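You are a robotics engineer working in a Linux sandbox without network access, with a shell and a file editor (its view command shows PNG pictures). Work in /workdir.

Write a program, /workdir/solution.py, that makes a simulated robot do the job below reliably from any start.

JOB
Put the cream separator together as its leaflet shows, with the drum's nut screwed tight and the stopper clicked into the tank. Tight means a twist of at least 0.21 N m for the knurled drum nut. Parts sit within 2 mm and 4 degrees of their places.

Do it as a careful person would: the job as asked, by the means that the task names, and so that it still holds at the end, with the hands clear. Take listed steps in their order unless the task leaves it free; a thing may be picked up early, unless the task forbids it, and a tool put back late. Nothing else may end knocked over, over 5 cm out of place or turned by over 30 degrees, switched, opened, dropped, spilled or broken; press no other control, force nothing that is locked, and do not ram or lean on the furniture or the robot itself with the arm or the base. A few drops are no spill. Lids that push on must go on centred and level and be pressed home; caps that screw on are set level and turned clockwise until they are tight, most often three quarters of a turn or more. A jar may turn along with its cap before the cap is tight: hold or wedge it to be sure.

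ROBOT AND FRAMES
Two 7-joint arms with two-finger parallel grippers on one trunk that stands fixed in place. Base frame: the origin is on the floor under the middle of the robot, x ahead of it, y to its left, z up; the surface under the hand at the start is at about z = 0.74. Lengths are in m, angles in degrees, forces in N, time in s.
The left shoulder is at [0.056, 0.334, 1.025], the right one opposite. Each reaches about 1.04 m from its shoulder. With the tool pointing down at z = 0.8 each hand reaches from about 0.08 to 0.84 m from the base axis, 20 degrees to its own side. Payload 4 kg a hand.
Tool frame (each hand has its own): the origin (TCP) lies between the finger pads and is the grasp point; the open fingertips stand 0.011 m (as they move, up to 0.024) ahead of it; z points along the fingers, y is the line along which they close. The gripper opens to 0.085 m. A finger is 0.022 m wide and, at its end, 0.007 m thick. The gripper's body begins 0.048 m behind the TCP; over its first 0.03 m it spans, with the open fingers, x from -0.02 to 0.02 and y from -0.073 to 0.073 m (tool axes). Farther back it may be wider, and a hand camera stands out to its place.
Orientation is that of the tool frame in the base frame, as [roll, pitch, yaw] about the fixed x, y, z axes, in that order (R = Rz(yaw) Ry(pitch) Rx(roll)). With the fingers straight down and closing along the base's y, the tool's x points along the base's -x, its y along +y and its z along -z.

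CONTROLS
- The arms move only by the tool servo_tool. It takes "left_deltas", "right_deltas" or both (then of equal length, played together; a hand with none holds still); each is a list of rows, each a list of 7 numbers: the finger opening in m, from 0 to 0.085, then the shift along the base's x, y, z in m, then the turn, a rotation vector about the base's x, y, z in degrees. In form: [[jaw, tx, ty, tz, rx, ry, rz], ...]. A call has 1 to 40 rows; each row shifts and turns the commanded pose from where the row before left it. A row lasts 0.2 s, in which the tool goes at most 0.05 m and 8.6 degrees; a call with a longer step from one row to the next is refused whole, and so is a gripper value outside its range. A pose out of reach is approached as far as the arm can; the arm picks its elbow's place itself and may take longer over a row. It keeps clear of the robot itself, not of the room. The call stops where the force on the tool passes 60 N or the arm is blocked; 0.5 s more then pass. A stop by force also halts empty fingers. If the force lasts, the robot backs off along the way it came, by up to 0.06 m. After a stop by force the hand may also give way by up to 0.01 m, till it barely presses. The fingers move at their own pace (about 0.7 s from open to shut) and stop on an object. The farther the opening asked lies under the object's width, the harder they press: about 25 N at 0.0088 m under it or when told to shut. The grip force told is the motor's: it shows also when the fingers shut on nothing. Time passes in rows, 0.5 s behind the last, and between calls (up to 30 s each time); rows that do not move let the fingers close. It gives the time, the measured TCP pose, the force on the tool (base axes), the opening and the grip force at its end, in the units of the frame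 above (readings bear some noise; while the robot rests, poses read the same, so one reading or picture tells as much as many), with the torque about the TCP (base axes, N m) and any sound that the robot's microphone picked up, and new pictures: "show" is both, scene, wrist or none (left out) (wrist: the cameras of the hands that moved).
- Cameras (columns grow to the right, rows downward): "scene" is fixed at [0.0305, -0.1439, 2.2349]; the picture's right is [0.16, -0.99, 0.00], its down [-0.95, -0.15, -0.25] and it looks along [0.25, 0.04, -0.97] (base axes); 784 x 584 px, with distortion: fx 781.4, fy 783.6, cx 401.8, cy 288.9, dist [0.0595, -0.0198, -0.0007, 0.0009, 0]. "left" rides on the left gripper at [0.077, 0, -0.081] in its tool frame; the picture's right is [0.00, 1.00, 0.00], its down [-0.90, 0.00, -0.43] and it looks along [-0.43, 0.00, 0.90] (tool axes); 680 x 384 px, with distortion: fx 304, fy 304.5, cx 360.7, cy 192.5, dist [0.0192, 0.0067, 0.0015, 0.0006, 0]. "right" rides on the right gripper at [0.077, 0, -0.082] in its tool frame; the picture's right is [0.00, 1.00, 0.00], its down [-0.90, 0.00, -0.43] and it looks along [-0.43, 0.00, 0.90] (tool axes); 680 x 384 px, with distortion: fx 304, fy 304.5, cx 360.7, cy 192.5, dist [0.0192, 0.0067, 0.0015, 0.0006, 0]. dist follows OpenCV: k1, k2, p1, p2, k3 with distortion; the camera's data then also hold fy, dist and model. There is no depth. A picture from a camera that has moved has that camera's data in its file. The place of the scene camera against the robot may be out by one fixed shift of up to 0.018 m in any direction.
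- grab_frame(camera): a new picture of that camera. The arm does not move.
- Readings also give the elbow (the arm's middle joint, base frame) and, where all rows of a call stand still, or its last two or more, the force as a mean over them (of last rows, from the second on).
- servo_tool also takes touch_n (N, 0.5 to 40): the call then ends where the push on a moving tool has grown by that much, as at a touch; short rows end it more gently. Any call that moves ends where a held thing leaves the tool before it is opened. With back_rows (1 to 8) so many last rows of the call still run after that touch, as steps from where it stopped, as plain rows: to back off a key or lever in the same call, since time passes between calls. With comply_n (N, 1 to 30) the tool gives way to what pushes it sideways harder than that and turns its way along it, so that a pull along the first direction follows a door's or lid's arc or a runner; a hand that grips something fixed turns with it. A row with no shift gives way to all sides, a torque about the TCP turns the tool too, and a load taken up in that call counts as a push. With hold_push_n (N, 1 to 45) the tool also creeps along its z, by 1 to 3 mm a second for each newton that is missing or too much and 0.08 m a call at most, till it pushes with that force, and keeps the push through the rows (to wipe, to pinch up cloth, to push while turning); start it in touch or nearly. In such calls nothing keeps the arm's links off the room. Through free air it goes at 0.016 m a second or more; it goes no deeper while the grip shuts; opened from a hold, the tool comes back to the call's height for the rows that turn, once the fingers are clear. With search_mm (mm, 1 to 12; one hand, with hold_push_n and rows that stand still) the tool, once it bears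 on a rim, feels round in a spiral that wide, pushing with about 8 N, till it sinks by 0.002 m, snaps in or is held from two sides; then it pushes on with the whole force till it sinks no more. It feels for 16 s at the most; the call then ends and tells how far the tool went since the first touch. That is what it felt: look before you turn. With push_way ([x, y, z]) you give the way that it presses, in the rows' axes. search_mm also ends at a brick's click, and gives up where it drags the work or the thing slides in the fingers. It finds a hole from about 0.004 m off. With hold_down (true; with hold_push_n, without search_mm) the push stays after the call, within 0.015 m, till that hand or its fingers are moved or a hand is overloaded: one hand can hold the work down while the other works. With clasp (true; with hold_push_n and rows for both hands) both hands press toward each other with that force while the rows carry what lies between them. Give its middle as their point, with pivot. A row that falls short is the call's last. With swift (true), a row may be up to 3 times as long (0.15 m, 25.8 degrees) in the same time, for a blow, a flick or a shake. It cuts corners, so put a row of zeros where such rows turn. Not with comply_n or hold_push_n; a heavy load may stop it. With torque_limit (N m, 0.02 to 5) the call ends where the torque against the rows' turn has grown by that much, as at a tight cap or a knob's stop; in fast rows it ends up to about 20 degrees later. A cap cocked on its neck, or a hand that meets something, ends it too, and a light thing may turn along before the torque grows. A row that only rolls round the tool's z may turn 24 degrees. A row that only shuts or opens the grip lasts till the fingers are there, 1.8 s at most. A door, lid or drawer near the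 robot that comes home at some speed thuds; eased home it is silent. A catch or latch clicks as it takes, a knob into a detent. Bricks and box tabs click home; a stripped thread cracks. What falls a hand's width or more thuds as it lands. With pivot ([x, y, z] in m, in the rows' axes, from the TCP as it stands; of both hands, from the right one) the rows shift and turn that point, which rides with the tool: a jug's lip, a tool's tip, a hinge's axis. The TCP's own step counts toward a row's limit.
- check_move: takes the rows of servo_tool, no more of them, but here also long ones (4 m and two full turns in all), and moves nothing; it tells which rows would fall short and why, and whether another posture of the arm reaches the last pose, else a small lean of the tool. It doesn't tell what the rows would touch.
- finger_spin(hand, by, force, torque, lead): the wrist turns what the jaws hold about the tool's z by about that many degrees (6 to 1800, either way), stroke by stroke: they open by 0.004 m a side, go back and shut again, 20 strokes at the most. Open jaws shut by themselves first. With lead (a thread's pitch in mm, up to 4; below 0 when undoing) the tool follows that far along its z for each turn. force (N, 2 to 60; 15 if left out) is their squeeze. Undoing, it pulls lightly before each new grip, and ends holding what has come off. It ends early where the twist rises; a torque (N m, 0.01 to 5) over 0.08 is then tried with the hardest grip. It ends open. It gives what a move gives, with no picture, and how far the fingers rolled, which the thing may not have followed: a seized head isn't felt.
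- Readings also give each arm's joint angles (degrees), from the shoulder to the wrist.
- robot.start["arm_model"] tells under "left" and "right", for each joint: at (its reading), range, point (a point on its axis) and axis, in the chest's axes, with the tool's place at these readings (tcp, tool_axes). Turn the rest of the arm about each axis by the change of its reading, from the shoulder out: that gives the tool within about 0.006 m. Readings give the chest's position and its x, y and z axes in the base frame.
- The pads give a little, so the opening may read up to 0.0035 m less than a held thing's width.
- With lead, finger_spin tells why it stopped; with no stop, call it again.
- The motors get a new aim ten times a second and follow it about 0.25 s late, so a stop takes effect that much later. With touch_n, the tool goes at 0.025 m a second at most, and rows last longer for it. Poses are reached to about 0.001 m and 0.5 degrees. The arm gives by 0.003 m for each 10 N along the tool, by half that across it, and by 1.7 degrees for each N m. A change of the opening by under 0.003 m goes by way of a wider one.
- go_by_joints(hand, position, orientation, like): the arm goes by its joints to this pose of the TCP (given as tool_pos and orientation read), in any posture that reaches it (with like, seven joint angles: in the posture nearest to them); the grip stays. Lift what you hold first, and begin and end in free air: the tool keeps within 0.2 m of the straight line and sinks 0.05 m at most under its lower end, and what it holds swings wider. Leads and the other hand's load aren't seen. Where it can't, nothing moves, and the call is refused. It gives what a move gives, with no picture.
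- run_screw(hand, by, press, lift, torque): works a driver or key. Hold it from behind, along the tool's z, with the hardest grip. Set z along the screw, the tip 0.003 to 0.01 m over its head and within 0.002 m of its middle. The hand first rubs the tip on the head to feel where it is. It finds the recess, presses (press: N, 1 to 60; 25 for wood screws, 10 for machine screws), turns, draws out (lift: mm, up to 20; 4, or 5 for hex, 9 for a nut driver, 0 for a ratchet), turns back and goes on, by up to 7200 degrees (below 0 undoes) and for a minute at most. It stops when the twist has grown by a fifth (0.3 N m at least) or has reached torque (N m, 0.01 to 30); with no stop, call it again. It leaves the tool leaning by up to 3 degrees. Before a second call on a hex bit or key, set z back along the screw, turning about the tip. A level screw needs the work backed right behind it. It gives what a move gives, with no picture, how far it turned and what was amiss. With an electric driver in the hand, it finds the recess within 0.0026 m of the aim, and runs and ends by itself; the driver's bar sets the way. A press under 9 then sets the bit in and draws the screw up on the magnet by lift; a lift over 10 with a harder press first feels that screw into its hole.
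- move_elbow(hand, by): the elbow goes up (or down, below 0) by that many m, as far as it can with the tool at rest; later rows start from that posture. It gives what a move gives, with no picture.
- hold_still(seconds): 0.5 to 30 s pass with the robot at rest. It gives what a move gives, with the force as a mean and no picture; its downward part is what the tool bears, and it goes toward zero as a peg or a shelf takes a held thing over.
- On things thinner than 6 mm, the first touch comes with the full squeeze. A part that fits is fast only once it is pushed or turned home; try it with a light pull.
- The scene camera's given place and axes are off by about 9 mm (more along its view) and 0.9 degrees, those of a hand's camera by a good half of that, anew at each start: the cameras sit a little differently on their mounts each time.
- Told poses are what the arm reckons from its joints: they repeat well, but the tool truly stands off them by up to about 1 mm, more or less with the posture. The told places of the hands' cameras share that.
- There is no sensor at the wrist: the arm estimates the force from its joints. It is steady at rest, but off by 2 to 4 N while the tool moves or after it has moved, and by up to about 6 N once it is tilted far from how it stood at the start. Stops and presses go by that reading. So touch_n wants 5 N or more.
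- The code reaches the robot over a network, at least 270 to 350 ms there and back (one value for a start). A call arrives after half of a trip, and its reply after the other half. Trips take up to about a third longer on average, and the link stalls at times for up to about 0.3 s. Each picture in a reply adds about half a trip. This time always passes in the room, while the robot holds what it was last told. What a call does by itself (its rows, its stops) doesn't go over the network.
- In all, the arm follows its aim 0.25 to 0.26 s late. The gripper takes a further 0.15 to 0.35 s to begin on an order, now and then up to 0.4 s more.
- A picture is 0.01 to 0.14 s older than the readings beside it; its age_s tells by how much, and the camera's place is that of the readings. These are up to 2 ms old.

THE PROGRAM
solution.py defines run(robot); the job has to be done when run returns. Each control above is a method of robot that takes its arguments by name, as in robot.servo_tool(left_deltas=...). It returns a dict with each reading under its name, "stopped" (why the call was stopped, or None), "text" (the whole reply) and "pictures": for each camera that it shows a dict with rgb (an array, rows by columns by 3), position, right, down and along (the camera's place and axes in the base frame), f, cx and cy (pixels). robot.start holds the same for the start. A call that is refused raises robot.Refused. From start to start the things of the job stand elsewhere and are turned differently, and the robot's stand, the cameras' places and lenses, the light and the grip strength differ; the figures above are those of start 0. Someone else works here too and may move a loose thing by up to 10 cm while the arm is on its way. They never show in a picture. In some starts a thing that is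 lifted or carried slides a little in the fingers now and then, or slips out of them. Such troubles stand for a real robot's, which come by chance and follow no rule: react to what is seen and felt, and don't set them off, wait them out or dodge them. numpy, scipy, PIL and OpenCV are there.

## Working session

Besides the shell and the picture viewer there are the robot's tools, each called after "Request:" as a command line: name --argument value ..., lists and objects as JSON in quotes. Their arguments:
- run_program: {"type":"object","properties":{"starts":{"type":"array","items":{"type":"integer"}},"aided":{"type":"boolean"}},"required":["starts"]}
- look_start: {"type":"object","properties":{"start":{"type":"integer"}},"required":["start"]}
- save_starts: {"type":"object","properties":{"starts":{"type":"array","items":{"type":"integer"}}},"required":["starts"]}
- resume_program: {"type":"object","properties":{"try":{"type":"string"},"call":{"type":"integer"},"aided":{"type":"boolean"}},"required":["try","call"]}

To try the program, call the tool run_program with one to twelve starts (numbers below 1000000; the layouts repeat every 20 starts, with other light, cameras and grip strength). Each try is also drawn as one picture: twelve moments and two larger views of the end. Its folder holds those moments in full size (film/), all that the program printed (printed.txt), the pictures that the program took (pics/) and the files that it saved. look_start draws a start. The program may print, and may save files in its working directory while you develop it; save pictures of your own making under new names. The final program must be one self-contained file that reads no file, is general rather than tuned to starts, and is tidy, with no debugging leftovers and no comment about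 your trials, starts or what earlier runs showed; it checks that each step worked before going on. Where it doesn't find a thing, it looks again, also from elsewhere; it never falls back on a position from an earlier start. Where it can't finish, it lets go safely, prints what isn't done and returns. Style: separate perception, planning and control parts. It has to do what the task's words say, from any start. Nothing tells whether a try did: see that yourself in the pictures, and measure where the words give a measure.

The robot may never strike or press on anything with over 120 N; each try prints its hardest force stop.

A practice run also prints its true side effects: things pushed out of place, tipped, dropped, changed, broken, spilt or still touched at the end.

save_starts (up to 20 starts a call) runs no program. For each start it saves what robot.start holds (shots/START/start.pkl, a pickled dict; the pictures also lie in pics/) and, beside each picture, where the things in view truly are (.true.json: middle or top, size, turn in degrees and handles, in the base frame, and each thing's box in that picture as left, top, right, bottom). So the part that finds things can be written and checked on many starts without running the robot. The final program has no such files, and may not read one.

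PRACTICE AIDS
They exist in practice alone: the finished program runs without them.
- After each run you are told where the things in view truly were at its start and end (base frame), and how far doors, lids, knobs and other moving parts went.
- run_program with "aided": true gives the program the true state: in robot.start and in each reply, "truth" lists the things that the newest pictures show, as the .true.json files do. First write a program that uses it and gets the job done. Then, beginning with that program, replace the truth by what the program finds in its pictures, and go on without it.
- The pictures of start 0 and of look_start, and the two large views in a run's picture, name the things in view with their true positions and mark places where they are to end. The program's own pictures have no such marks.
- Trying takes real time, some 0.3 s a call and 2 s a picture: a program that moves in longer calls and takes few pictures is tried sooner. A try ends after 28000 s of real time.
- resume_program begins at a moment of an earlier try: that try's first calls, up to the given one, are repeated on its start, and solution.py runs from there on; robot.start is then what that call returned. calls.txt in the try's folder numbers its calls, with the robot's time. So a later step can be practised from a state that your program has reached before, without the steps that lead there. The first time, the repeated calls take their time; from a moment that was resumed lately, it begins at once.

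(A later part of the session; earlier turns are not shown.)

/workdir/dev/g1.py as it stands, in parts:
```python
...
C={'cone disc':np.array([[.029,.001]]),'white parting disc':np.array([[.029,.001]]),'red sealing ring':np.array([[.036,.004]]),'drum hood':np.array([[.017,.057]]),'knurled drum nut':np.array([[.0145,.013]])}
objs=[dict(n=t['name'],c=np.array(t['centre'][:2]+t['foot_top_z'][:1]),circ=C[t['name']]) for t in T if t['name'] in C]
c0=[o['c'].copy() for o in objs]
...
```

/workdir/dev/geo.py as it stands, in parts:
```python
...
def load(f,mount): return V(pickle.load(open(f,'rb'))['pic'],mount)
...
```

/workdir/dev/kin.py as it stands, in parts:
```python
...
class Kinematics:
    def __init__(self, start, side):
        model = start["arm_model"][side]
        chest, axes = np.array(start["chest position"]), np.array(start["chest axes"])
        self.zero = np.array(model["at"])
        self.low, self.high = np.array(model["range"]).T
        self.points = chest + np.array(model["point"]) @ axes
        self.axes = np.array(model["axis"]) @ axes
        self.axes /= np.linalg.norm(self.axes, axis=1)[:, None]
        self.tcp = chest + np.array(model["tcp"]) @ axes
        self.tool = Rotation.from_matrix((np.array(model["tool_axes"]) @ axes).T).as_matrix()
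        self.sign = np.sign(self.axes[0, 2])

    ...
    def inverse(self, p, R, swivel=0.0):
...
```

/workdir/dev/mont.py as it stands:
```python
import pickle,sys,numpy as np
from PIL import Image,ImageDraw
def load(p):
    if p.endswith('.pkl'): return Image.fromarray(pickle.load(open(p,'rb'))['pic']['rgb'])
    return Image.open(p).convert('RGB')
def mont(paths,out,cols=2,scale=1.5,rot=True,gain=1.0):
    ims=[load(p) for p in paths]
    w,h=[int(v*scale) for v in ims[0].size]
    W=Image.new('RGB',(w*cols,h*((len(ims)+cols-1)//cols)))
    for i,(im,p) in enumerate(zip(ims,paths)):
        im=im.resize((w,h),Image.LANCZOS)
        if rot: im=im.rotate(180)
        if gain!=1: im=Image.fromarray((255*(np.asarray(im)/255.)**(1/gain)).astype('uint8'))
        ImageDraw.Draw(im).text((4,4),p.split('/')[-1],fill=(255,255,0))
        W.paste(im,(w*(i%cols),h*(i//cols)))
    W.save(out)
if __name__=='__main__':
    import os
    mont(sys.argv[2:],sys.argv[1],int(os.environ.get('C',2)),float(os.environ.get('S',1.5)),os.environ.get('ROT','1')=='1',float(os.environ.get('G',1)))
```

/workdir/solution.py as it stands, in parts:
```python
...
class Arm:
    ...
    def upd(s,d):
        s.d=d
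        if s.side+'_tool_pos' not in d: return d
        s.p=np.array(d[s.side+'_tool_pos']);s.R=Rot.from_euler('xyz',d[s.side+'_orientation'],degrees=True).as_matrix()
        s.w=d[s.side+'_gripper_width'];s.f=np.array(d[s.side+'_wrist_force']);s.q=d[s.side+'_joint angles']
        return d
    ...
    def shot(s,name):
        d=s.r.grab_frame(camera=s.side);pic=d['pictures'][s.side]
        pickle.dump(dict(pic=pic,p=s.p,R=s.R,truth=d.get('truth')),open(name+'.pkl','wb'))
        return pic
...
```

View /workdir/v/a.png

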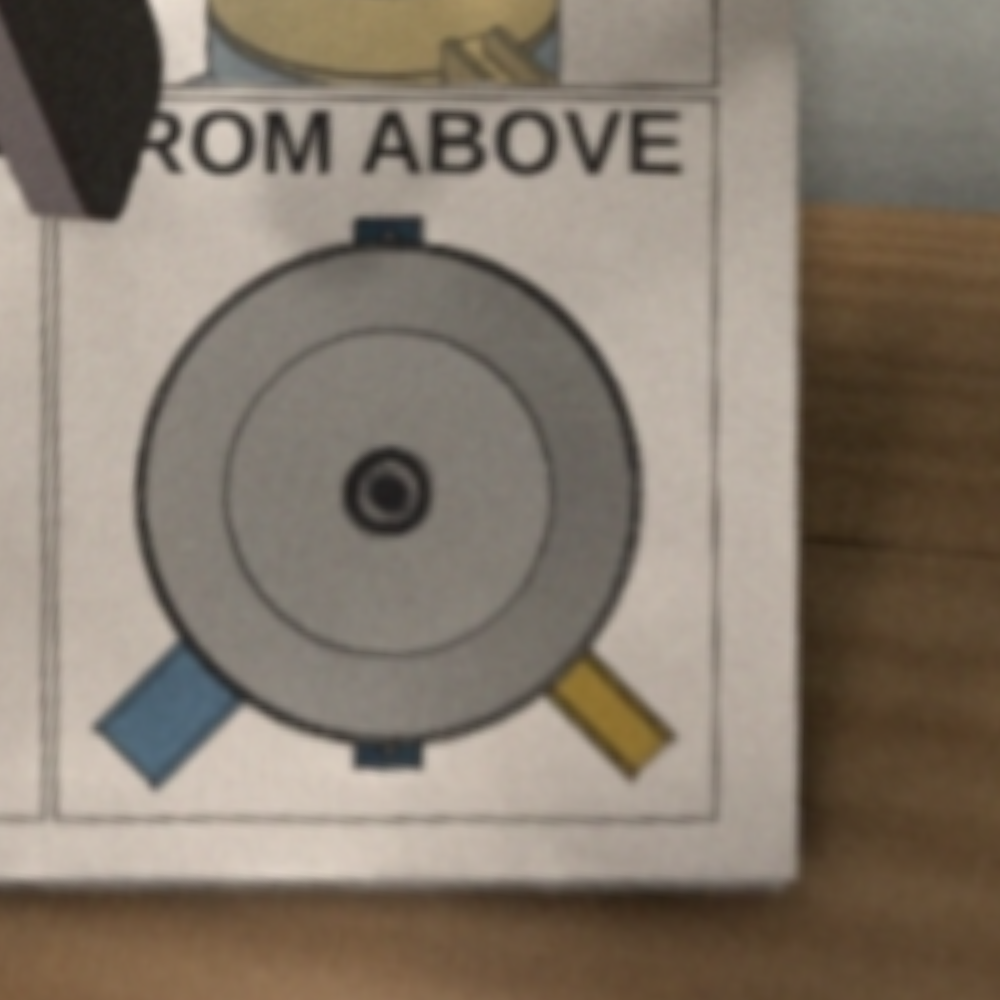

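View /workdir/v/b.png

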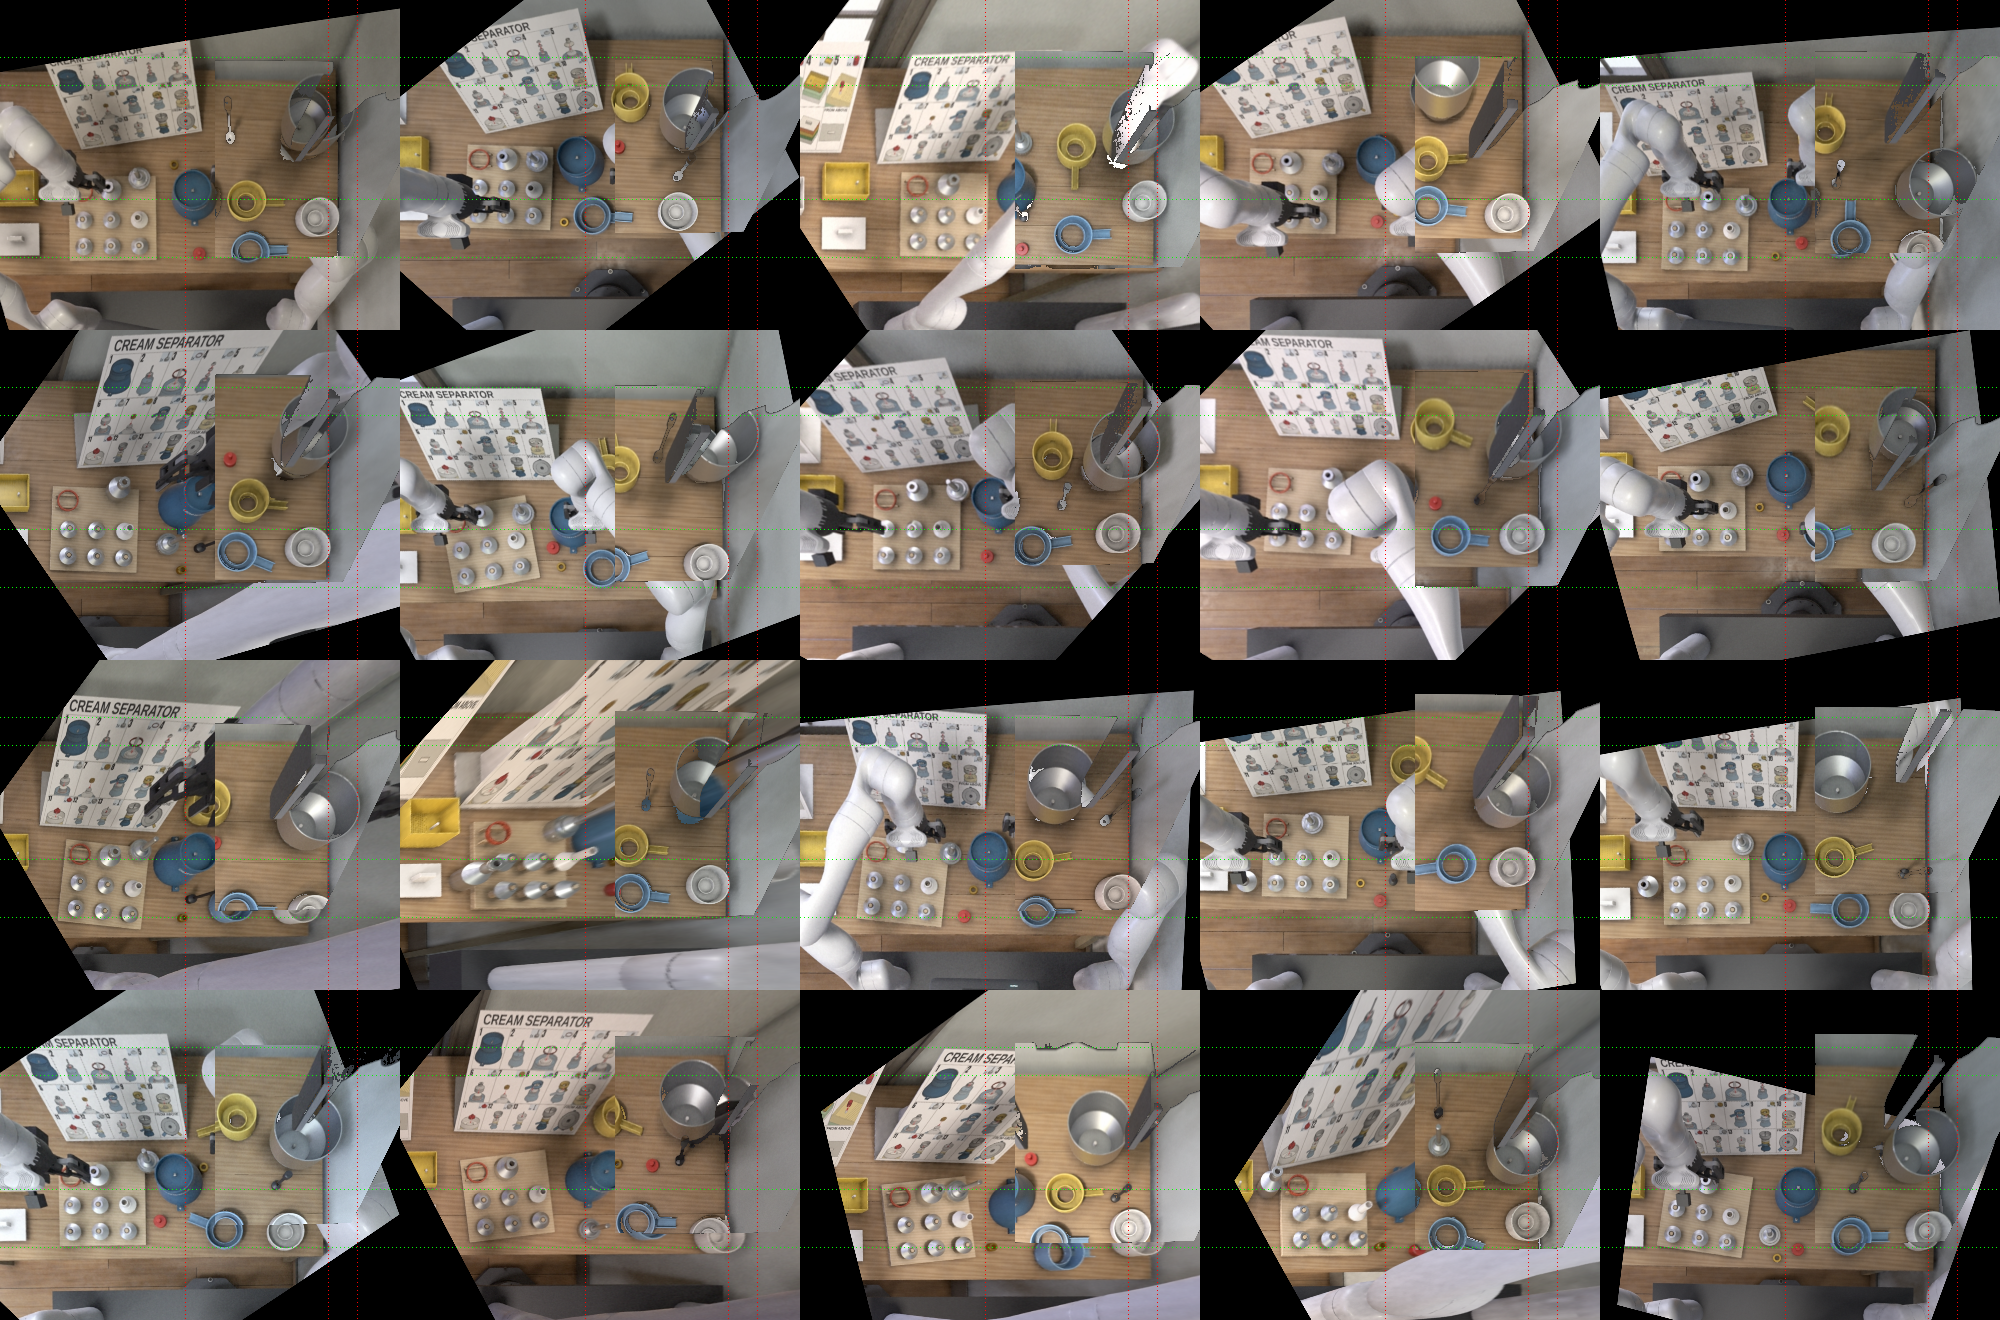

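```bash
cd /workdir
cat > dev/exp.py <<'E'
import numpy as np, pickle, time
from scipy.spatial.transform import Rotation
Rot=Rotation
np.set_printoptions(precision=1,suppress=True,linewidth=150)
DOWN=np.array([[-1.,0,0],[0,1,0],[0,0,-1]])
def Rz(a): return Rot.from_euler('z',a,degrees=True).as_matrix()
def Ry(a): return Rot.from_euler('y',a,degrees=True).as_matrix()
def Rx(a): return Rot.from_euler('x',a,degrees=True).as_matrix()
CAM_P=np.array([0.077,0,-0.081]); 
CAM_R=np.array([[0,1,0],[-0.902,0,-0.432],[-0.432,0,0.902]]).T
Z=np.array([0,0,1.])
A=np.array
START0=None
class Arm:
    def __init__(s,robot,side):
        s.r=robot;s.side=side;s.upd(robot.start);s.sync();s.jaw=0.085 if s.w>0.08 else 0.0
        s.K=Kinematics(pickle.load(open('/workdir/shots/0/start.pkl','rb')) if 'arm_model' not in robot.start else robot.start,side)
    def sync(s): s.cp,s.cR=s.p.copy(),s.R.copy()
    def upd(s,d):
        s.d=d
        if s.side+'_tool_pos' not in d: return d
        s.p=np.array(d[s.side+'_tool_pos']);s.R=Rot.from_euler('xyz',d[s.side+'_orientation'],degrees=True).as_matrix()
        s.w=d[s.side+'_gripper_width'];s.f=np.array(d[s.side+'_wrist_force']);s.q=d[s.side+'_joint angles'];s.tq=d[s.side+'_wrist_torque']
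        return d
    def log(s,tag):
        extra=[l for l in s.d['text'].split('\n') if not l.startswith(('t:','left_','right_','chest'))]
        print(tag,s.d['t'],s.p*1000,'w',round(s.w*1000,1),s.d[s.side+'_grasp_force'],'f',s.f,s.tq,s.d['stopped'],extra)
    def servo(s,rows,**k):
        d=s.upd(s.r.servo_tool(**{s.side+'_deltas':rows},**k))
        if d['stopped'] or 'hold_push_n' in k: s.sync()
        return d
    def go(s,p=None,R=None,step=0.045,jaw=None,ang=8.,**k):
        if jaw is not None: s.jaw=jaw
        p=s.cp if p is None else A(p,float);R=s.cR if R is None else R
        dp=p-s.cp;rv=Rot.from_matrix(R@s.cR.T).as_rotvec(degrees=True)
        n=int(max(1,np.ceil(np.linalg.norm(dp)/step),np.ceil(np.linalg.norm(rv)/ang)))
        s.cp,s.cR=p.copy(),R.copy()
        rows=[[float(s.jaw),*map(float,dp/n),*map(float,rv/n)]]*n
        while rows:
            d=s.servo(rows[:40],**k);rows=rows[40:]
            if d['stopped']: break
        return d
    def fine(s,p,R=None):
        s.go(p,R)
        for _ in range(2):
            e=A(p)-s.p
            if np.linalg.norm(e[:2])<0.0005: break
            s.go(s.cp+e)
    def gj(s,p,Rm):
        q,m=s.K.inverse(A(p),Rm)
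        s.upd(s.r.go_by_joints(hand=s.side,position=list(map(float,p)),orientation=Rot.from_matrix(Rm).as_euler('xyz',degrees=True).tolist(),like=q[0].tolist()))
        s.cp,s.cR=A(p,float),Rm.copy()
    def shot(s,name):
        d=s.servo([[s.jaw,0,0,0,0,0,0]],show='wrist');pic=d['pictures'][s.side]
        pickle.dump(dict(pic=pic,p=s.p,R=s.R,w=s.w,truth=d.get('truth')),open(name+'.pkl','wb'))
        return d
    def truth(s,name,tag=''):
        d=s.shot(tag or name.replace(' ','_'));print('   TRUTH',tag,[(t['centre'],t['yaw'],t['tilt'],t['foot_top_z']) for t in d['truth'] if t['name']==name and np.hypot(t['centre'][0]-s.p[0],t['centre'][1]-s.p[1])<0.13])
H=A([0.4838,-0.0400,0])
E
cat dev/kin.py >> dev/exp.py
cat dev/exp.py > solution.py; cat >> solution.py <<'E'
def run(robot):
    L=Arm(robot,'left');R=Arm(robot,'right');Rl=Rz(90)@DOWN
    Rr=Rz(-90)@Ry(-75)@DOWN
    R.gj([0.40,-0.25,1.1],Rz(-90)@DOWN)
    L.gj([0.546,0.146,0.90],Rl);L.go([0.546,0.146,0.825],jaw=0.04);L.shot('pre_base');L.go(jaw=0.0);L.log('grip')
    L.go([0.546,0.146,0.92]);L.log('lift');L.truth('drum base','held_base')
    L.go([0.45,0.1,1.02]);L.go([0.45,0.05,1.05],Rx(-60)@Rl);L.log('tilt')
    Rv=Rx(50)@Rz(-270)@DOWN
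    R.gj([0.45,-0.22,1.0],Rz(-270)@DOWN);R.go([0.45,-0.13,0.99],Rv);R.truth('drum base','under_base')
    R.go([0.45,-0.25,1.05],Rz(-270)@DOWN);R.gj([0.40,-0.33,1.1],Rz(-90)@DOWN)
    L.go([0.45,0.05,1.0],Rl);L.gj(H+Z*0.93,Rl);L.fine(H+Z*0.908);L.truth('drum base','over')
    L.go(H+Z*0.88,step=0.002,touch_n=6);L.log('touch');L.truth('drum base','touch')
    for i in range(6):
        L.servo([[0,0,0,0,0,0,-4]]*5,hold_push_n=6);L.log('turn')
        if i in(0,2,5):L.truth('drum base','turn%d'%i)
    L.go(jaw=0.04);L.go(L.cp+Z*0.06);L.truth('drum base','placed')
E
```

```text
(no output)
```

Request:
run_program --starts '[0]' --aided true

```text
start 0: the program ran to its end; ended at 78 s after 32 calls; force stops 0; side effects: none; picture: runs/007_start0/film.png
truly, at the start (base frame, m): drum base middle [0.546, 0.146, 0.793], turned 11.0 degrees; red sealing ring middle [0.504, 0.342, 0.761], turned -90.0 degrees; cone disc middle [0.314, 0.337, 0.771], turned -90.0 degrees; cone disc middle [0.314, 0.242, 0.771], turned -90.0 degrees; cone disc middle [0.314, 0.147, 0.771], turned -90.0 degrees; cone disc middle [0.404, 0.337, 0.771], turned -90.0 degrees; cone disc middle [0.404, 0.242, 0.771], turned -90.0 degrees; white parting disc middle [0.404, 0.147, 0.781], turned -90.0 degrees; drum hood middle [0.504, 0.242, 0.777], turned -90.0 degrees; blue skim milk spout middle [0.317, -0.255, 0.761], turned -88.0 degrees; yellow cream spout middle [0.484, -0.242, 0.762], turned -88.0 degrees; white float chamber middle [0.431, -0.442, 0.761], turned 99.0 degrees; red float middle [0.289, -0.055, 0.754], turned 82.0 degrees; milk tank middle [0.715, -0.403, 0.79], turned -92.0 degrees; knurled drum nut middle [0.595, 0.029, 0.746], turned 179.0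 degrees; tank stopper middle [0.712, -0.15, 0.798], turned -111.0 degrees
truly, at the end (base frame, m): drum base middle [0.498, -0.045, 0.866], turned -109.0 degrees; cone disc middle [0.314, 0.337, 0.771], turned -90.0 degrees; cone disc middle [0.314, 0.242, 0.771], turned -90.0 degrees; cone disc middle [0.314, 0.147, 0.771], turned -90.0 degrees; cone disc middle [0.404, 0.337, 0.771], turned -90.0 degrees; cone disc middle [0.404, 0.242, 0.771], turned -90.0 degrees; white parting disc middle [0.404, 0.147, 0.781], turned -90.0 degrees; drum hood middle [0.504, 0.242, 0.777], turned -90.0 degrees; blue skim milk spout middle [0.317, -0.255, 0.761], turned -88.0 degrees; yellow cream spout middle [0.484, -0.242, 0.762], turned -88.0 degrees; white float chamber middle [0.431, -0.442, 0.761], turned 99.0 degrees; red float middle [0.289, -0.055, 0.754], turned 82.0 degrees; milk tank middle [0.715, -0.403, 0.79], turned -92.0 degrees; knurled drum nut middle [0.595, 0.029, 0.746], turned 179.0 degrees; tank stopper middle [0.712, -0.15, 0.798], turned -111.0 degrees; drying board middle [0.414, 0.242, 0.76], turned -90.0 degrees
grip 14.0 [545.9 145.8 825.1] w 15.6 24.3 f [-2.1 -0.4  1.7] [-0.11, -0.32, -0.01] None ["left joints allow a turn about the tool's z of: [150.0, -290.0]"]
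lift 15.5 [545.6 145.8 919.4] w 15.6 24.8 f [-0.9 -0.8 -1. ] [0.03, -0.09, -0.01] None ["left joints allow a turn about the tool's z of: [150.0, -290.0]"]
   TRUTH held_base [([0.546, 0.146, 0.888], 11.0, 0, [0.844, 0.932])]
tilt 21.0 [ 450.5   50.7 1051. ] w 15.6 24.4 f [-0.9  0.9 -4.6] [-0.58, 0.19, 0.2] None ["left joints allow a turn about the tool's z of: [50.0, -300.0]"]
   TRUTH under_base []
   TRUTH over [([0.484, -0.038, 0.875], 11.0, 11, [0.824, 0.926])]
touch 56.8 [483.7 -40.  902.7] w 15.6 24.8 f [-1.7 -0.8  0.1] [-0.05, -0.15, 0.3] stopped in row 6 (left hand): the force on the tool changed by as much as was asked; the commanded pose now lies on the row's line, as far along as the tool got ["left joints allow a turn about the tool's z of: [160.0, -260.0]", "stopped in row 6 (left hand): the force on the tool changed by as much as was asked; the commanded pose now lies on the row's line, as far along as the tool got"]
   TRUTH touch [([0.484, -0.038, 0.87], 11.0, 11, [0.818, 0.921])]
turn 60.0 [484.2 -40.4 902.3] w 15.6 25.0 f [-2.1  0.   6.5] [-0.24, 0.0, 0.09] None ["left joints allow a turn about the tool's z of: [140.0, -280.0]"]
   TRUTH turn0 [([0.485, -0.039, 0.869], -9.0, 10, [0.819, 0.92])]
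turn 63.2 [483.8 -40.  902.2] w 15.6 24.8 f [-2.  -1.1  4.1] [-0.04, -0.6, -0.02] None ["left joints allow a turn about the tool's z of: [120.0, -300.0]"]
turn 65.1 [483.7 -40.  902.1] w 15.6 24.9 f [-0.4 -0.8  3.9] [-0.19, -0.03, 0.18] None ["left joints allow a turn about the tool's z of: [100.0, -320.0]"]
   TRUTH turn2 [([0.485, -0.039, 0.869], -49.0, 7, [0.82, 0.918])]
turn 68.3 [483.6 -40.6 901.9] w 15.6 24.7 f [-1.2 -1.   4.2] [0.07, -0.17, 0.13] None ["left joints allow a turn about the tool's z of: [80.0, -340.0]"]
turn 70.2 [483.9 -40.5 901.7] w 15.6 24.3 f [ 0.1 -1.   5.3] [0.3, 0.3, 0.25] None ["left joints allow a turn about the tool's z of: [60.0, -360.0]"]
turn 72.0 [483.1 -40.2 901.6] w 15.6 25.1 f [-1.9 -1.4  5.5] [0.09, -0.17, 0.0] None ["left joints allow a turn about the tool's z of: [40.0, -360.0]"]
   TRUTH turn5 [([0.484, -0.04, 0.868], -108.0, 4, [0.821, 0.915])]
   TRUTH placed [([0.498, -0.045, 0.866], -109.0, 12, [0.815, 0.917])]
```

```bash
cd /workdir; D=$(ls -d runs/*|tail -1); cat $D/printed.txt; C=3 S=1 G=1.3 python3 dev/mont.py v/a.png $D/{pre_base,held_base,under_base,over,touch,placed}.pkl
```

```text
grip 14.0 [545.9 145.8 825.1] w 15.6 24.3 f [-2.1 -0.4  1.7] [-0.11, -0.32, -0.01] None ["left joints allow a turn about the tool's z of: [150.0, -290.0]"]
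lift 15.5 [545.6 145.8 919.4] w 15.6 24.8 f [-0.9 -0.8 -1. ] [0.03, -0.09, -0.01] None ["left joints allow a turn about the tool's z of: [150.0, -290.0]"]
   TRUTH held_base [([0.546, 0.146, 0.888], 11.0, 0, [0.844, 0.932])]
tilt 21.0 [ 450.5   50.7 1051. ] w 15.6 24.4 f [-0.9  0.9 -4.6] [-0.58, 0.19, 0.2] None ["left joints allow a turn about the tool's z of: [50.0, -300.0]"]
   TRUTH under_base []
   TRUTH over [([0.484, -0.038, 0.875], 11.0, 11, [0.824, 0.926])]
touch 56.8 [483.7 -40.  902.7] w 15.6 24.8 f [-1.7 -0.8  0.1] [-0.05, -0.15, 0.3] stopped in row 6 (left hand): the force on the tool changed by as much as was asked; the commanded pose now lies on the row's line, as far along as the tool got ["left joints allow a turn about the tool's z of: [160.0, -260.0]", "stopped in row 6 (left hand): the force on the tool changed by as much as was asked; the commanded pose now lies on the row's line, as far along as the tool got"]
   TRUTH touch [([0.484, -0.038, 0.87], 11.0, 11, [0.818, 0.921])]
turn 60.0 [484.2 -40.4 902.3] w 15.6 25.0 f [-2.1  0.   6.5] [-0.24, 0.0, 0.09] None ["left joints allow a turn about the tool's z of: [140.0, -280.0]"]
   TRUTH turn0 [([0.485, -0.039, 0.869], -9.0, 10, [0.819, 0.92])]
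turn 63.2 [483.8 -40.  902.2] w 15.6 24.8 f [-2.  -1.1  4.1] [-0.04, -0.6, -0.02] None ["left joints allow a turn about the tool's z of: [120.0, -300.0]"]
turn 65.1 [483.7 -40.  902.1] w 15.6 24.9 f [-0.4 -0.8  3.9] [-0.19, -0.03, 0.18] None ["left joints allow a turn about the tool's z of: [100.0, -320.0]"]
   TRUTH turn2 [([0.485, -0.039, 0.869], -49.0, 7, [0.82, 0.918])]
turn 68.3 [483.6 -40.6 901.9] w 15.6 24.7 f [-1.2 -1.   4.2] [0.07, -0.17, 0.13] None ["left joints allow a turn about the tool's z of: [80.0, -340.0]"]
turn 70.2 [483.9 -40.5 901.7] w 15.6 24.3 f [ 0.1 -1.   5.3] [0.3, 0.3, 0.25] None ["left joints allow a turn about the tool's z of: [60.0, -360.0]"]
turn 72.0 [483.1 -40.2 901.6] w 15.6 25.1 f [-1.9 -1.4  5.5] [0.09, -0.17, 0.0] None ["left joints allow a turn about the tool's z of: [40.0, -360.0]"]
   TRUTH turn5 [([0.484, -0.04, 0.868], -108.0, 4, [0.821, 0.915])]
   TRUTH placed [([0.498, -0.045, 0.866], -109.0, 12, [0.815, 0.917])]
```

View /workdir/v/a.png

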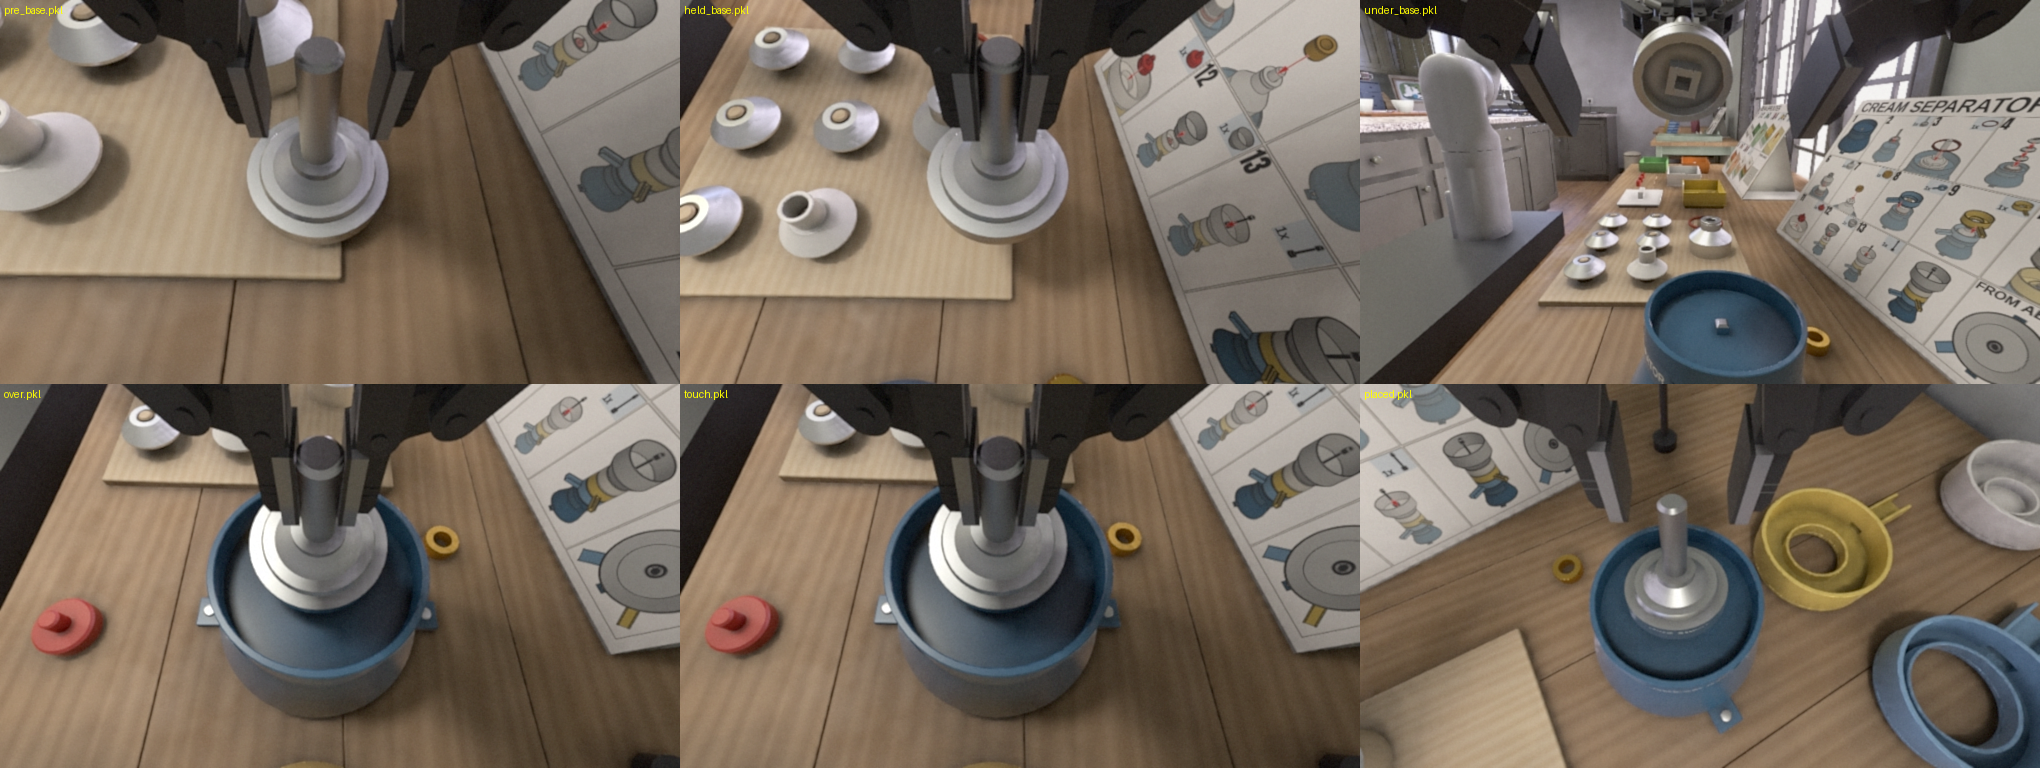

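```bash
cd /workdir
cat >> dev/exp.py <<'E'
import builtins
def print(*a):
    with open('log.txt','a') as f: builtins.print(*a,file=f)
E
sed -i "s/if not l.startswith(('t:','left_','right_','chest'))/if not l.startswith(('t:','left_','right_','chest','left joints','right joints','stopped'))/; s/s.d\['stopped'\],extra)/(s.d['stopped'] or '')[:90],extra)/" dev/exp.py
cat dev/exp.py > solution.py; cat >> solution.py <<'E'
def run(robot):
    L=Arm(robot,'left');R=Arm(robot,'right');Rl=Rz(90)@DOWN
    R.gj([0.40,-0.33,1.1],Rz(-90)@DOWN)
    L.gj([0.546,0.146,0.90],Rl);L.go([0.546,0.146,0.825],jaw=0.04);L.go(jaw=0.0);L.log('grip')
    L.go([0.546,0.146,0.94]);L.log('lift')
    L.go(H+Z*0.93,Rl);L.fine(H+Z*0.906);L.truth('drum base','over')
    L.go(H+Z*0.88,step=0.002,touch_n=6);L.log('touch');L.truth('drum base','touch')
    for i in range(6):
        L.servo([[0,0,0,0,0,0,4]]*5,hold_push_n=6);L.log('turn')
        L.truth('drum base','turn%d'%i)
        if L.p[2]<0.896: break
    L.go(jaw=0.04);L.go(L.cp+Z*0.06);L.truth('drum base','placed')
    Rt=Rz(90)@DOWN
    L.go([0.504,0.342,0.94],Rt,jaw=0.085);L.go([0.504,0.342,0.772]);L.go(jaw=0.066);L.log('ring grip');L.shot('ring_grip')
    L.go([0.504,0.342,0.94]);L.truth('red sealing ring','ring_held');L.go(H+Z*0.94);L.fine(H+Z*0.88)
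    L.go(H+Z*0.84,step=0.003,touch_n=6);L.log('ring touch');L.truth('red sealing ring','ring_touch')
    L.go(jaw=0.085);L.go(H+Z*0.94);L.truth('red sealing ring','ring_placed')
    for i,(x,y) in enumerate([(0.404,0.242),(0.404,0.337),(0.314,0.147),(0.314,0.242),(0.314,0.337)]):
        L.go([x,y,0.94],jaw=0.075);L.go([x,y,0.778]);L.go(jaw=0.052);L.log('disc grip')
        L.go([x,y,0.94]);L.truth('cone disc','disc_held%d'%i);L.go(H+Z*0.94);L.fine(H+Z*0.912)
        L.go(H+Z*0.84,step=0.004,touch_n=6);L.log('disc touch');L.truth('cone disc','disc_touch%d'%i)
        L.go(jaw=0.075);L.go(H+Z*0.94);L.truth('cone disc','disc_placed%d'%i)
    x,y=0.404,0.147
    L.go([x,y,0.94],jaw=0.045);L.go([x,y,0.804]);L.go(jaw=0.0);L.log('part grip')
    L.go([x,y,0.96]);L.truth('white parting disc','part_held');L.go(H+Z*0.96);L.fine(H+Z*0.935)
    L.go(H+Z*0.86,step=0.004,touch_n=6);L.log('part touch');L.truth('white parting disc','part_touch')
    L.go(jaw=0.045);L.go(H+Z*0.95);L.truth('white parting disc','part_placed')
    x,y=0.504,0.242
    L.go([x,y,0.94],jaw=0.055);L.go([x,y,0.813]);L.go(jaw=0.0);L.log('hood grip')
    L.go([x,y,0.985]);L.truth('drum hood','hood_held');L.go(H+Z*0.985);L.fine(H+Z*0.925)
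    L.go(H+Z*0.86,step=0.004,touch_n=6);L.log('hood touch');L.truth('drum hood','hood_touch')
    L.go(jaw=0.055);L.go(H+Z*0.95);L.truth('drum hood','hood_placed')
    x,y=0.595,0.029
    Rn=Rz(130)@DOWN
    L.go([x,y,0.95],Rz(200)@DOWN,jaw=0.045);L.shot('nut_above')
E
```

```text
(no output)
```

Request:
run_program --starts '[0]' --aided true

```text
start 0: the program ran to its end; ended at 235 s after 132 calls; force stops 0; side effects: none; picture: runs/008_start0/film.png
truly, at the start (base frame, m): drum base middle [0.546, 0.146, 0.793], turned 11.0 degrees; red sealing ring middle [0.504, 0.342, 0.761], turned -90.0 degrees; cone disc middle [0.314, 0.337, 0.771], turned -90.0 degrees; cone disc middle [0.314, 0.242, 0.771], turned -90.0 degrees; cone disc middle [0.314, 0.147, 0.771], turned -90.0 degrees; cone disc middle [0.404, 0.337, 0.771], turned -90.0 degrees; cone disc middle [0.404, 0.242, 0.771], turned -90.0 degrees; white parting disc middle [0.404, 0.147, 0.781], turned -90.0 degrees; drum hood middle [0.504, 0.242, 0.777], turned -90.0 degrees; blue skim milk spout middle [0.317, -0.255, 0.761], turned -88.0 degrees; yellow cream spout middle [0.484, -0.242, 0.762], turned -88.0 degrees; white float chamber middle [0.431, -0.442, 0.761], turned 99.0 degrees; red float middle [0.289, -0.055, 0.754], turned 82.0 degrees; milk tank middle [0.715, -0.403, 0.79], turned -92.0 degrees; knurled drum nut middle [0.595, 0.029, 0.746], turned 179.0 degrees; tank stopper middle [0.712, -0.15, 0.798], turned -111.0 degrees
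truly, at the end (base frame, m): drum base middle [0.484, -0.04, 0.859], turned 91.0 degrees; red sealing ring middle [0.484, -0.04, 0.831], turned -89.0 degrees; drum hood middle [0.484, -0.04, 0.862], turned -90.0 degrees; blue skim milk spout middle [0.317, -0.255, 0.761], turned -88.0 degrees; yellow cream spout middle [0.484, -0.242, 0.762], turned -88.0 degrees; white float chamber middle [0.431, -0.442, 0.761], turned 99.0 degrees; red float middle [0.289, -0.055, 0.754], turned 82.0 degrees; milk tank middle [0.715, -0.403, 0.79], turned -92.0 degrees; knurled drum nut middle [0.595, 0.029, 0.746], turned 179.0 degrees; tank stopper middle [0.712, -0.15, 0.798], turned -111.0 degrees; separator leaflet middle [0.777, 0.153, 0.873], turned -82.0 degrees; drying board middle [0.414, 0.242, 0.76], turned -90.0 degrees
```

```bash
cd /workdir; D=$(ls -d runs/*|tail -1); cat $D/log.txt; tail -3 $D/calls.txt; C=3 S=1 G=1.3 python3 dev/mont.py v/a.png $D/{placed,ring_held,ring_touch,disc_held0,disc_touch0,disc_placed4,part_held,hood_held,hood_placed}.pkl
```

```text
grip 11.7 [545.5 146.1 824.8] w 15.6 25.0 f [-0.9 -0.3  0.2] [-0.09, -0.19, 0.03]  []
lift 13.1 [546.2 145.8 940.4] w 15.6 24.3 f [-1.3 -1.1 -2.4] [0.06, -0.11, -0.05]  []
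   TRUTH over [([0.484, -0.041, 0.874], 11.0, 0, [0.83, 0.918])]
touch 19.8 [483.8 -40.4 898.1] w 15.6 24.4 f [-0.4 -1.9  0.3] [0.06, 0.07, 0.1] stopped in row 7 (left hand): the force on the tool changed by as much as was asked; the c []
   TRUTH touch [([0.484, -0.041, 0.866], 11.0, 1, [0.822, 0.911])]
turn 23.0 [484.4 -40.7 898.6] w 15.6 24.7 f [-1.9 -1.5  4.4] [0.11, -0.17, 0.07]  []
   TRUTH turn0 [([0.485, -0.041, 0.867], 31.0, 1, [0.822, 0.912])]
turn 26.4 [484.3 -40.4 898.7] w 15.6 24.6 f [-1.6 -1.6  4.6] [0.07, 0.17, 0.09]  []
   TRUTH turn1 [([0.485, -0.041, 0.867], 51.0, 1, [0.822, 0.912])]
turn 29.6 [484.5 -40.3 898.2] w 15.6 24.6 f [-2.2 -0.2  4.2] [0.12, -0.12, 0.05]  []
   TRUTH turn2 [([0.485, -0.04, 0.867], 71.0, 2, [0.821, 0.912])]
turn 32.8 [483.8 -39.6 893.8] w 15.6 24.6 f [-0.8 -1.5 -0.9] [0.16, -0.05, 0.15]  []
   TRUTH turn3 [([0.485, -0.039, 0.862], 91.0, 1, [0.818, 0.907])]
   TRUTH placed [([0.484, -0.039, 0.859], 91.0, 0, [0.815, 0.903])]
ring grip 44.7 [503.7 342.1 772.3] w 71.8 12.8 f [-2.6 -1.5 -0.2] [0.04, -0.46, 0.11]  []
   TRUTH ring_held [([0.504, 0.341, 0.929], -90.0, 1, [0.926, 0.932])]
ring touch 58.3 [483.4 -40.4 855.2] w 71.8 12.3 f [-1.3  0.3  1.3] [0.13, -0.06, 0.33] stopped in row 11 (left hand): the force on the tool changed by as much as was asked; the  []
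   TRUTH ring_touch [([0.484, -0.041, 0.845], -90.0, 1, [0.842, 0.848])]
   TRUTH ring_placed [([0.485, -0.04, 0.831], -89.0, 0, [0.829, 0.834])]
disc grip 69.2 [404.2 241.9 778.5] w 56.2 10.1 f [-0.2 -2.2  0. ] [0.17, 0.16, 0.14]  []
   TRUTH disc_held0 [([0.314, 0.242, 0.771], -90.0, 0, [0.764, 0.778]), ([0.404, 0.337, 0.771], -90.0, 0, [0.764, 0.778]), ([0.404, 0.242, 0.933], -90.0, 0, [0.926, 0.941])]
disc touch 82.0 [483.8 -40.5 855.5] w 56.2 9.6 f [-1.7 -1.3  0.3] [-0.02, -0.03, 0.18] stopped in row 17 (left hand): the force on the tool changed by as much as was asked; the  []
   TRUTH disc_touch0 [([0.484, -0.04, 0.848], -90.0, 0, [0.841, 0.856])]
   TRUTH disc_placed0 [([0.484, -0.04, 0.843], -90.0, 0, [0.836, 0.85])]
disc grip 94.0 [402.9 337.9 777.7] w 56.2 9.9 f [-1.  -0.3 -0.5] [-0.12, -0.12, 0.03]  []
   TRUTH disc_held1 [([0.314, 0.337, 0.771], -90.0, 0, [0.764, 0.778]), ([0.403, 0.337, 0.934], -90.0, 1, [0.926, 0.941])]
disc touch 107.6 [483.9 -40.3 857.6] w 56.2 9.5 f [-0.8  0.1  1.9] [-0.13, -0.07, 0.24] stopped in row 17 (left hand): the force on the tool changed by as much as was asked; the  []
   TRUTH disc_touch1 [([0.484, -0.041, 0.851], -90.0, 1, [0.844, 0.859]), ([0.484, -0.041, 0.844], -90.0, 0, [0.836, 0.851])]
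   TRUTH disc_placed1 [([0.484, -0.041, 0.847], -90.0, 0, [0.84, 0.854]), ([0.484, -0.041, 0.843], -90.0, 0, [0.836, 0.85])]
disc grip 120.1 [313.7 147.6 778.1] w 56.2 10.2 f [-1.5 -0.4  1.1] [0.12, -0.1, 0.19]  []
   TRUTH disc_held2 [([0.314, 0.242, 0.771], -90.0, 0, [0.764, 0.778]), ([0.314, 0.147, 0.934], -90.0, 0, [0.926, 0.941])]
disc touch 130.5 [483.9 -39.8 861. ] w 56.2 9.8 f [-0.3 -0.4  2.4] [-0.09, -0.06, 0.31] stopped in row 16 (left hand): the force on the tool changed by as much as was asked; the  []
   TRUTH disc_touch2 [([0.484, -0.04, 0.854], -90.0, 2, [0.846, 0.863]), ([0.484, -0.041, 0.847], -90.0, 0, [0.84, 0.854]), ([0.484, -0.041, 0.843], -90.0, 0, [0.836, 0.85])]
   TRUTH disc_placed2 [([0.485, -0.041, 0.85], -88.0, 0, [0.843, 0.857]), ([0.484, -0.041, 0.847], -90.0, 0, [0.84, 0.854]), ([0.484, -0.041, 0.843], -90.0, 0, [0.836, 0.85])]
disc grip 142.0 [314.5 241.5 778. ] w 56.2 9.7 f [-0.9 -0.8  0.4] [0.0, -0.01, 0.17]  []
   TRUTH disc_held3 [([0.314, 0.337, 0.771], -90.0, 0, [0.764, 0.778]), ([0.314, 0.242, 0.934], -90.0, 1, [0.926, 0.941])]
disc touch 154.8 [484.4 -39.5 864.8] w 56.2 10.3 f [-1.7 -1.2  1.7] [-0.01, -0.17, 0.11] stopped in row 15 (left hand): the force on the tool changed by as much as was asked; the  []
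   TRUTH disc_touch3 [([0.484, -0.039, 0.858], -90.0, 1, [0.851, 0.865]), ([0.484, -0.039, 0.85], -88.0, 0, [0.843, 0.857]), ([0.483, -0.04, 0.847], -90.0, 0, [0.84, 0.854]), ([0.483, -0.04, 0.843], -90.0, 0, [0.836, 0.85])]
   TRUTH disc_placed3 [([0.484, -0.039, 0.854], -90.0, 0, [0.847, 0.861]), ([0.484, -0.039, 0.85], -88.0, 0, [0.843, 0.857]), ([0.483, -0.04, 0.847], -90.0, 0, [0.84, 0.854]), ([0.483, -0.04, 0.843], -90.0, 0, [0.836, 0.85])]
disc grip 166.5 [312.9 336.4 778. ] w 56.2 9.4 f [ 0.4 -0.6  0.9] [0.13, 0.15, 0.32]  []
   TRUTH disc_held4 [([0.313, 0.337, 0.934], -90.0, 1, [0.926, 0.941])]
disc touch 179.7 [484.2 -40.  867.6] w 56.2 10.3 f [ 0.  -1.   0.9] [0.1, 0.09, 0.13] stopped in row 14 (left hand): the force on the tool changed by as much as was asked; the  []
   TRUTH disc_touch4 [([0.484, -0.039, 0.861], -90.0, 1, [0.854, 0.869]), ([0.484, -0.039, 0.854], -90.0, 0, [0.847, 0.861]), ([0.484, -0.039, 0.85], -88.0, 0, [0.843, 0.857]), ([0.483, -0.039, 0.847], -90.0, 0, [0.84, 0.854]), ([0.483, -0.039, 0.843], -90.0, 0, [0.836, 0.85])]
   TRUTH disc_placed4 [([0.484, -0.039, 0.857], -90.0, 0, [0.85, 0.864]), ([0.484, -0.039, 0.854], -90.0, 0, [0.847, 0.861]), ([0.484, -0.039, 0.85], -88.0, 0, [0.843, 0.857]), ([0.483, -0.039, 0.847], -90.0, 0, [0.84, 0.854]), ([0.483, -0.039, 0.843], -90.0, 0, [0.836, 0.85])]
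part grip 191.0 [403.3 147.3 804.6] w 23.9 25.1 f [-0.5 -2.   0.5] [0.1, 0.13, 0.17]  []
   TRUTH part_held [([0.403, 0.147, 0.937], -90.0, 0, [0.92, 0.953])]
part touch 200.5 [483.6 -39.9 893. ] w 23.6 25.0 f [-0.4  0.   2.6] [0.0, -0.06, 0.3] stopped in row 13 (left hand): the force on the tool changed by as much as was asked; the  []
   TRUTH part_touch [([0.484, -0.04, 0.87], -98.0, 0, [0.853, 0.886])]
   TRUTH part_placed [([0.484, -0.04, 0.87], -98.0, 0, [0.854, 0.886])]
hood grip 213.2 [504.1 242.2 813.5] w 33.1 24.5 f [-0.4 -1.4  0.1] [0.12, 0.06, 0.05]  []
   TRUTH hood_held [([0.504, 0.242, 0.95], -90.0, 0, [0.921, 0.978])]
hood touch 224.9 [484.1 -39.5 898.7] w 33.1 24.4 f [-2.  -1.7  1.5] [0.08, -0.25, 0.18] stopped in row 9 (left hand): the force on the tool changed by as much as was asked; the c []
   TRUTH hood_touch [([0.484, -0.04, 0.862], -90.0, 0, [0.834, 0.891])]
   TRUTH hood_placed [([0.484, -0.04, 0.862], -90.0, 0, [0.834, 0.891])]
130 230.0 s servo_tool
131 234.0 s servo_tool
132 235.1 s servo_tool
```

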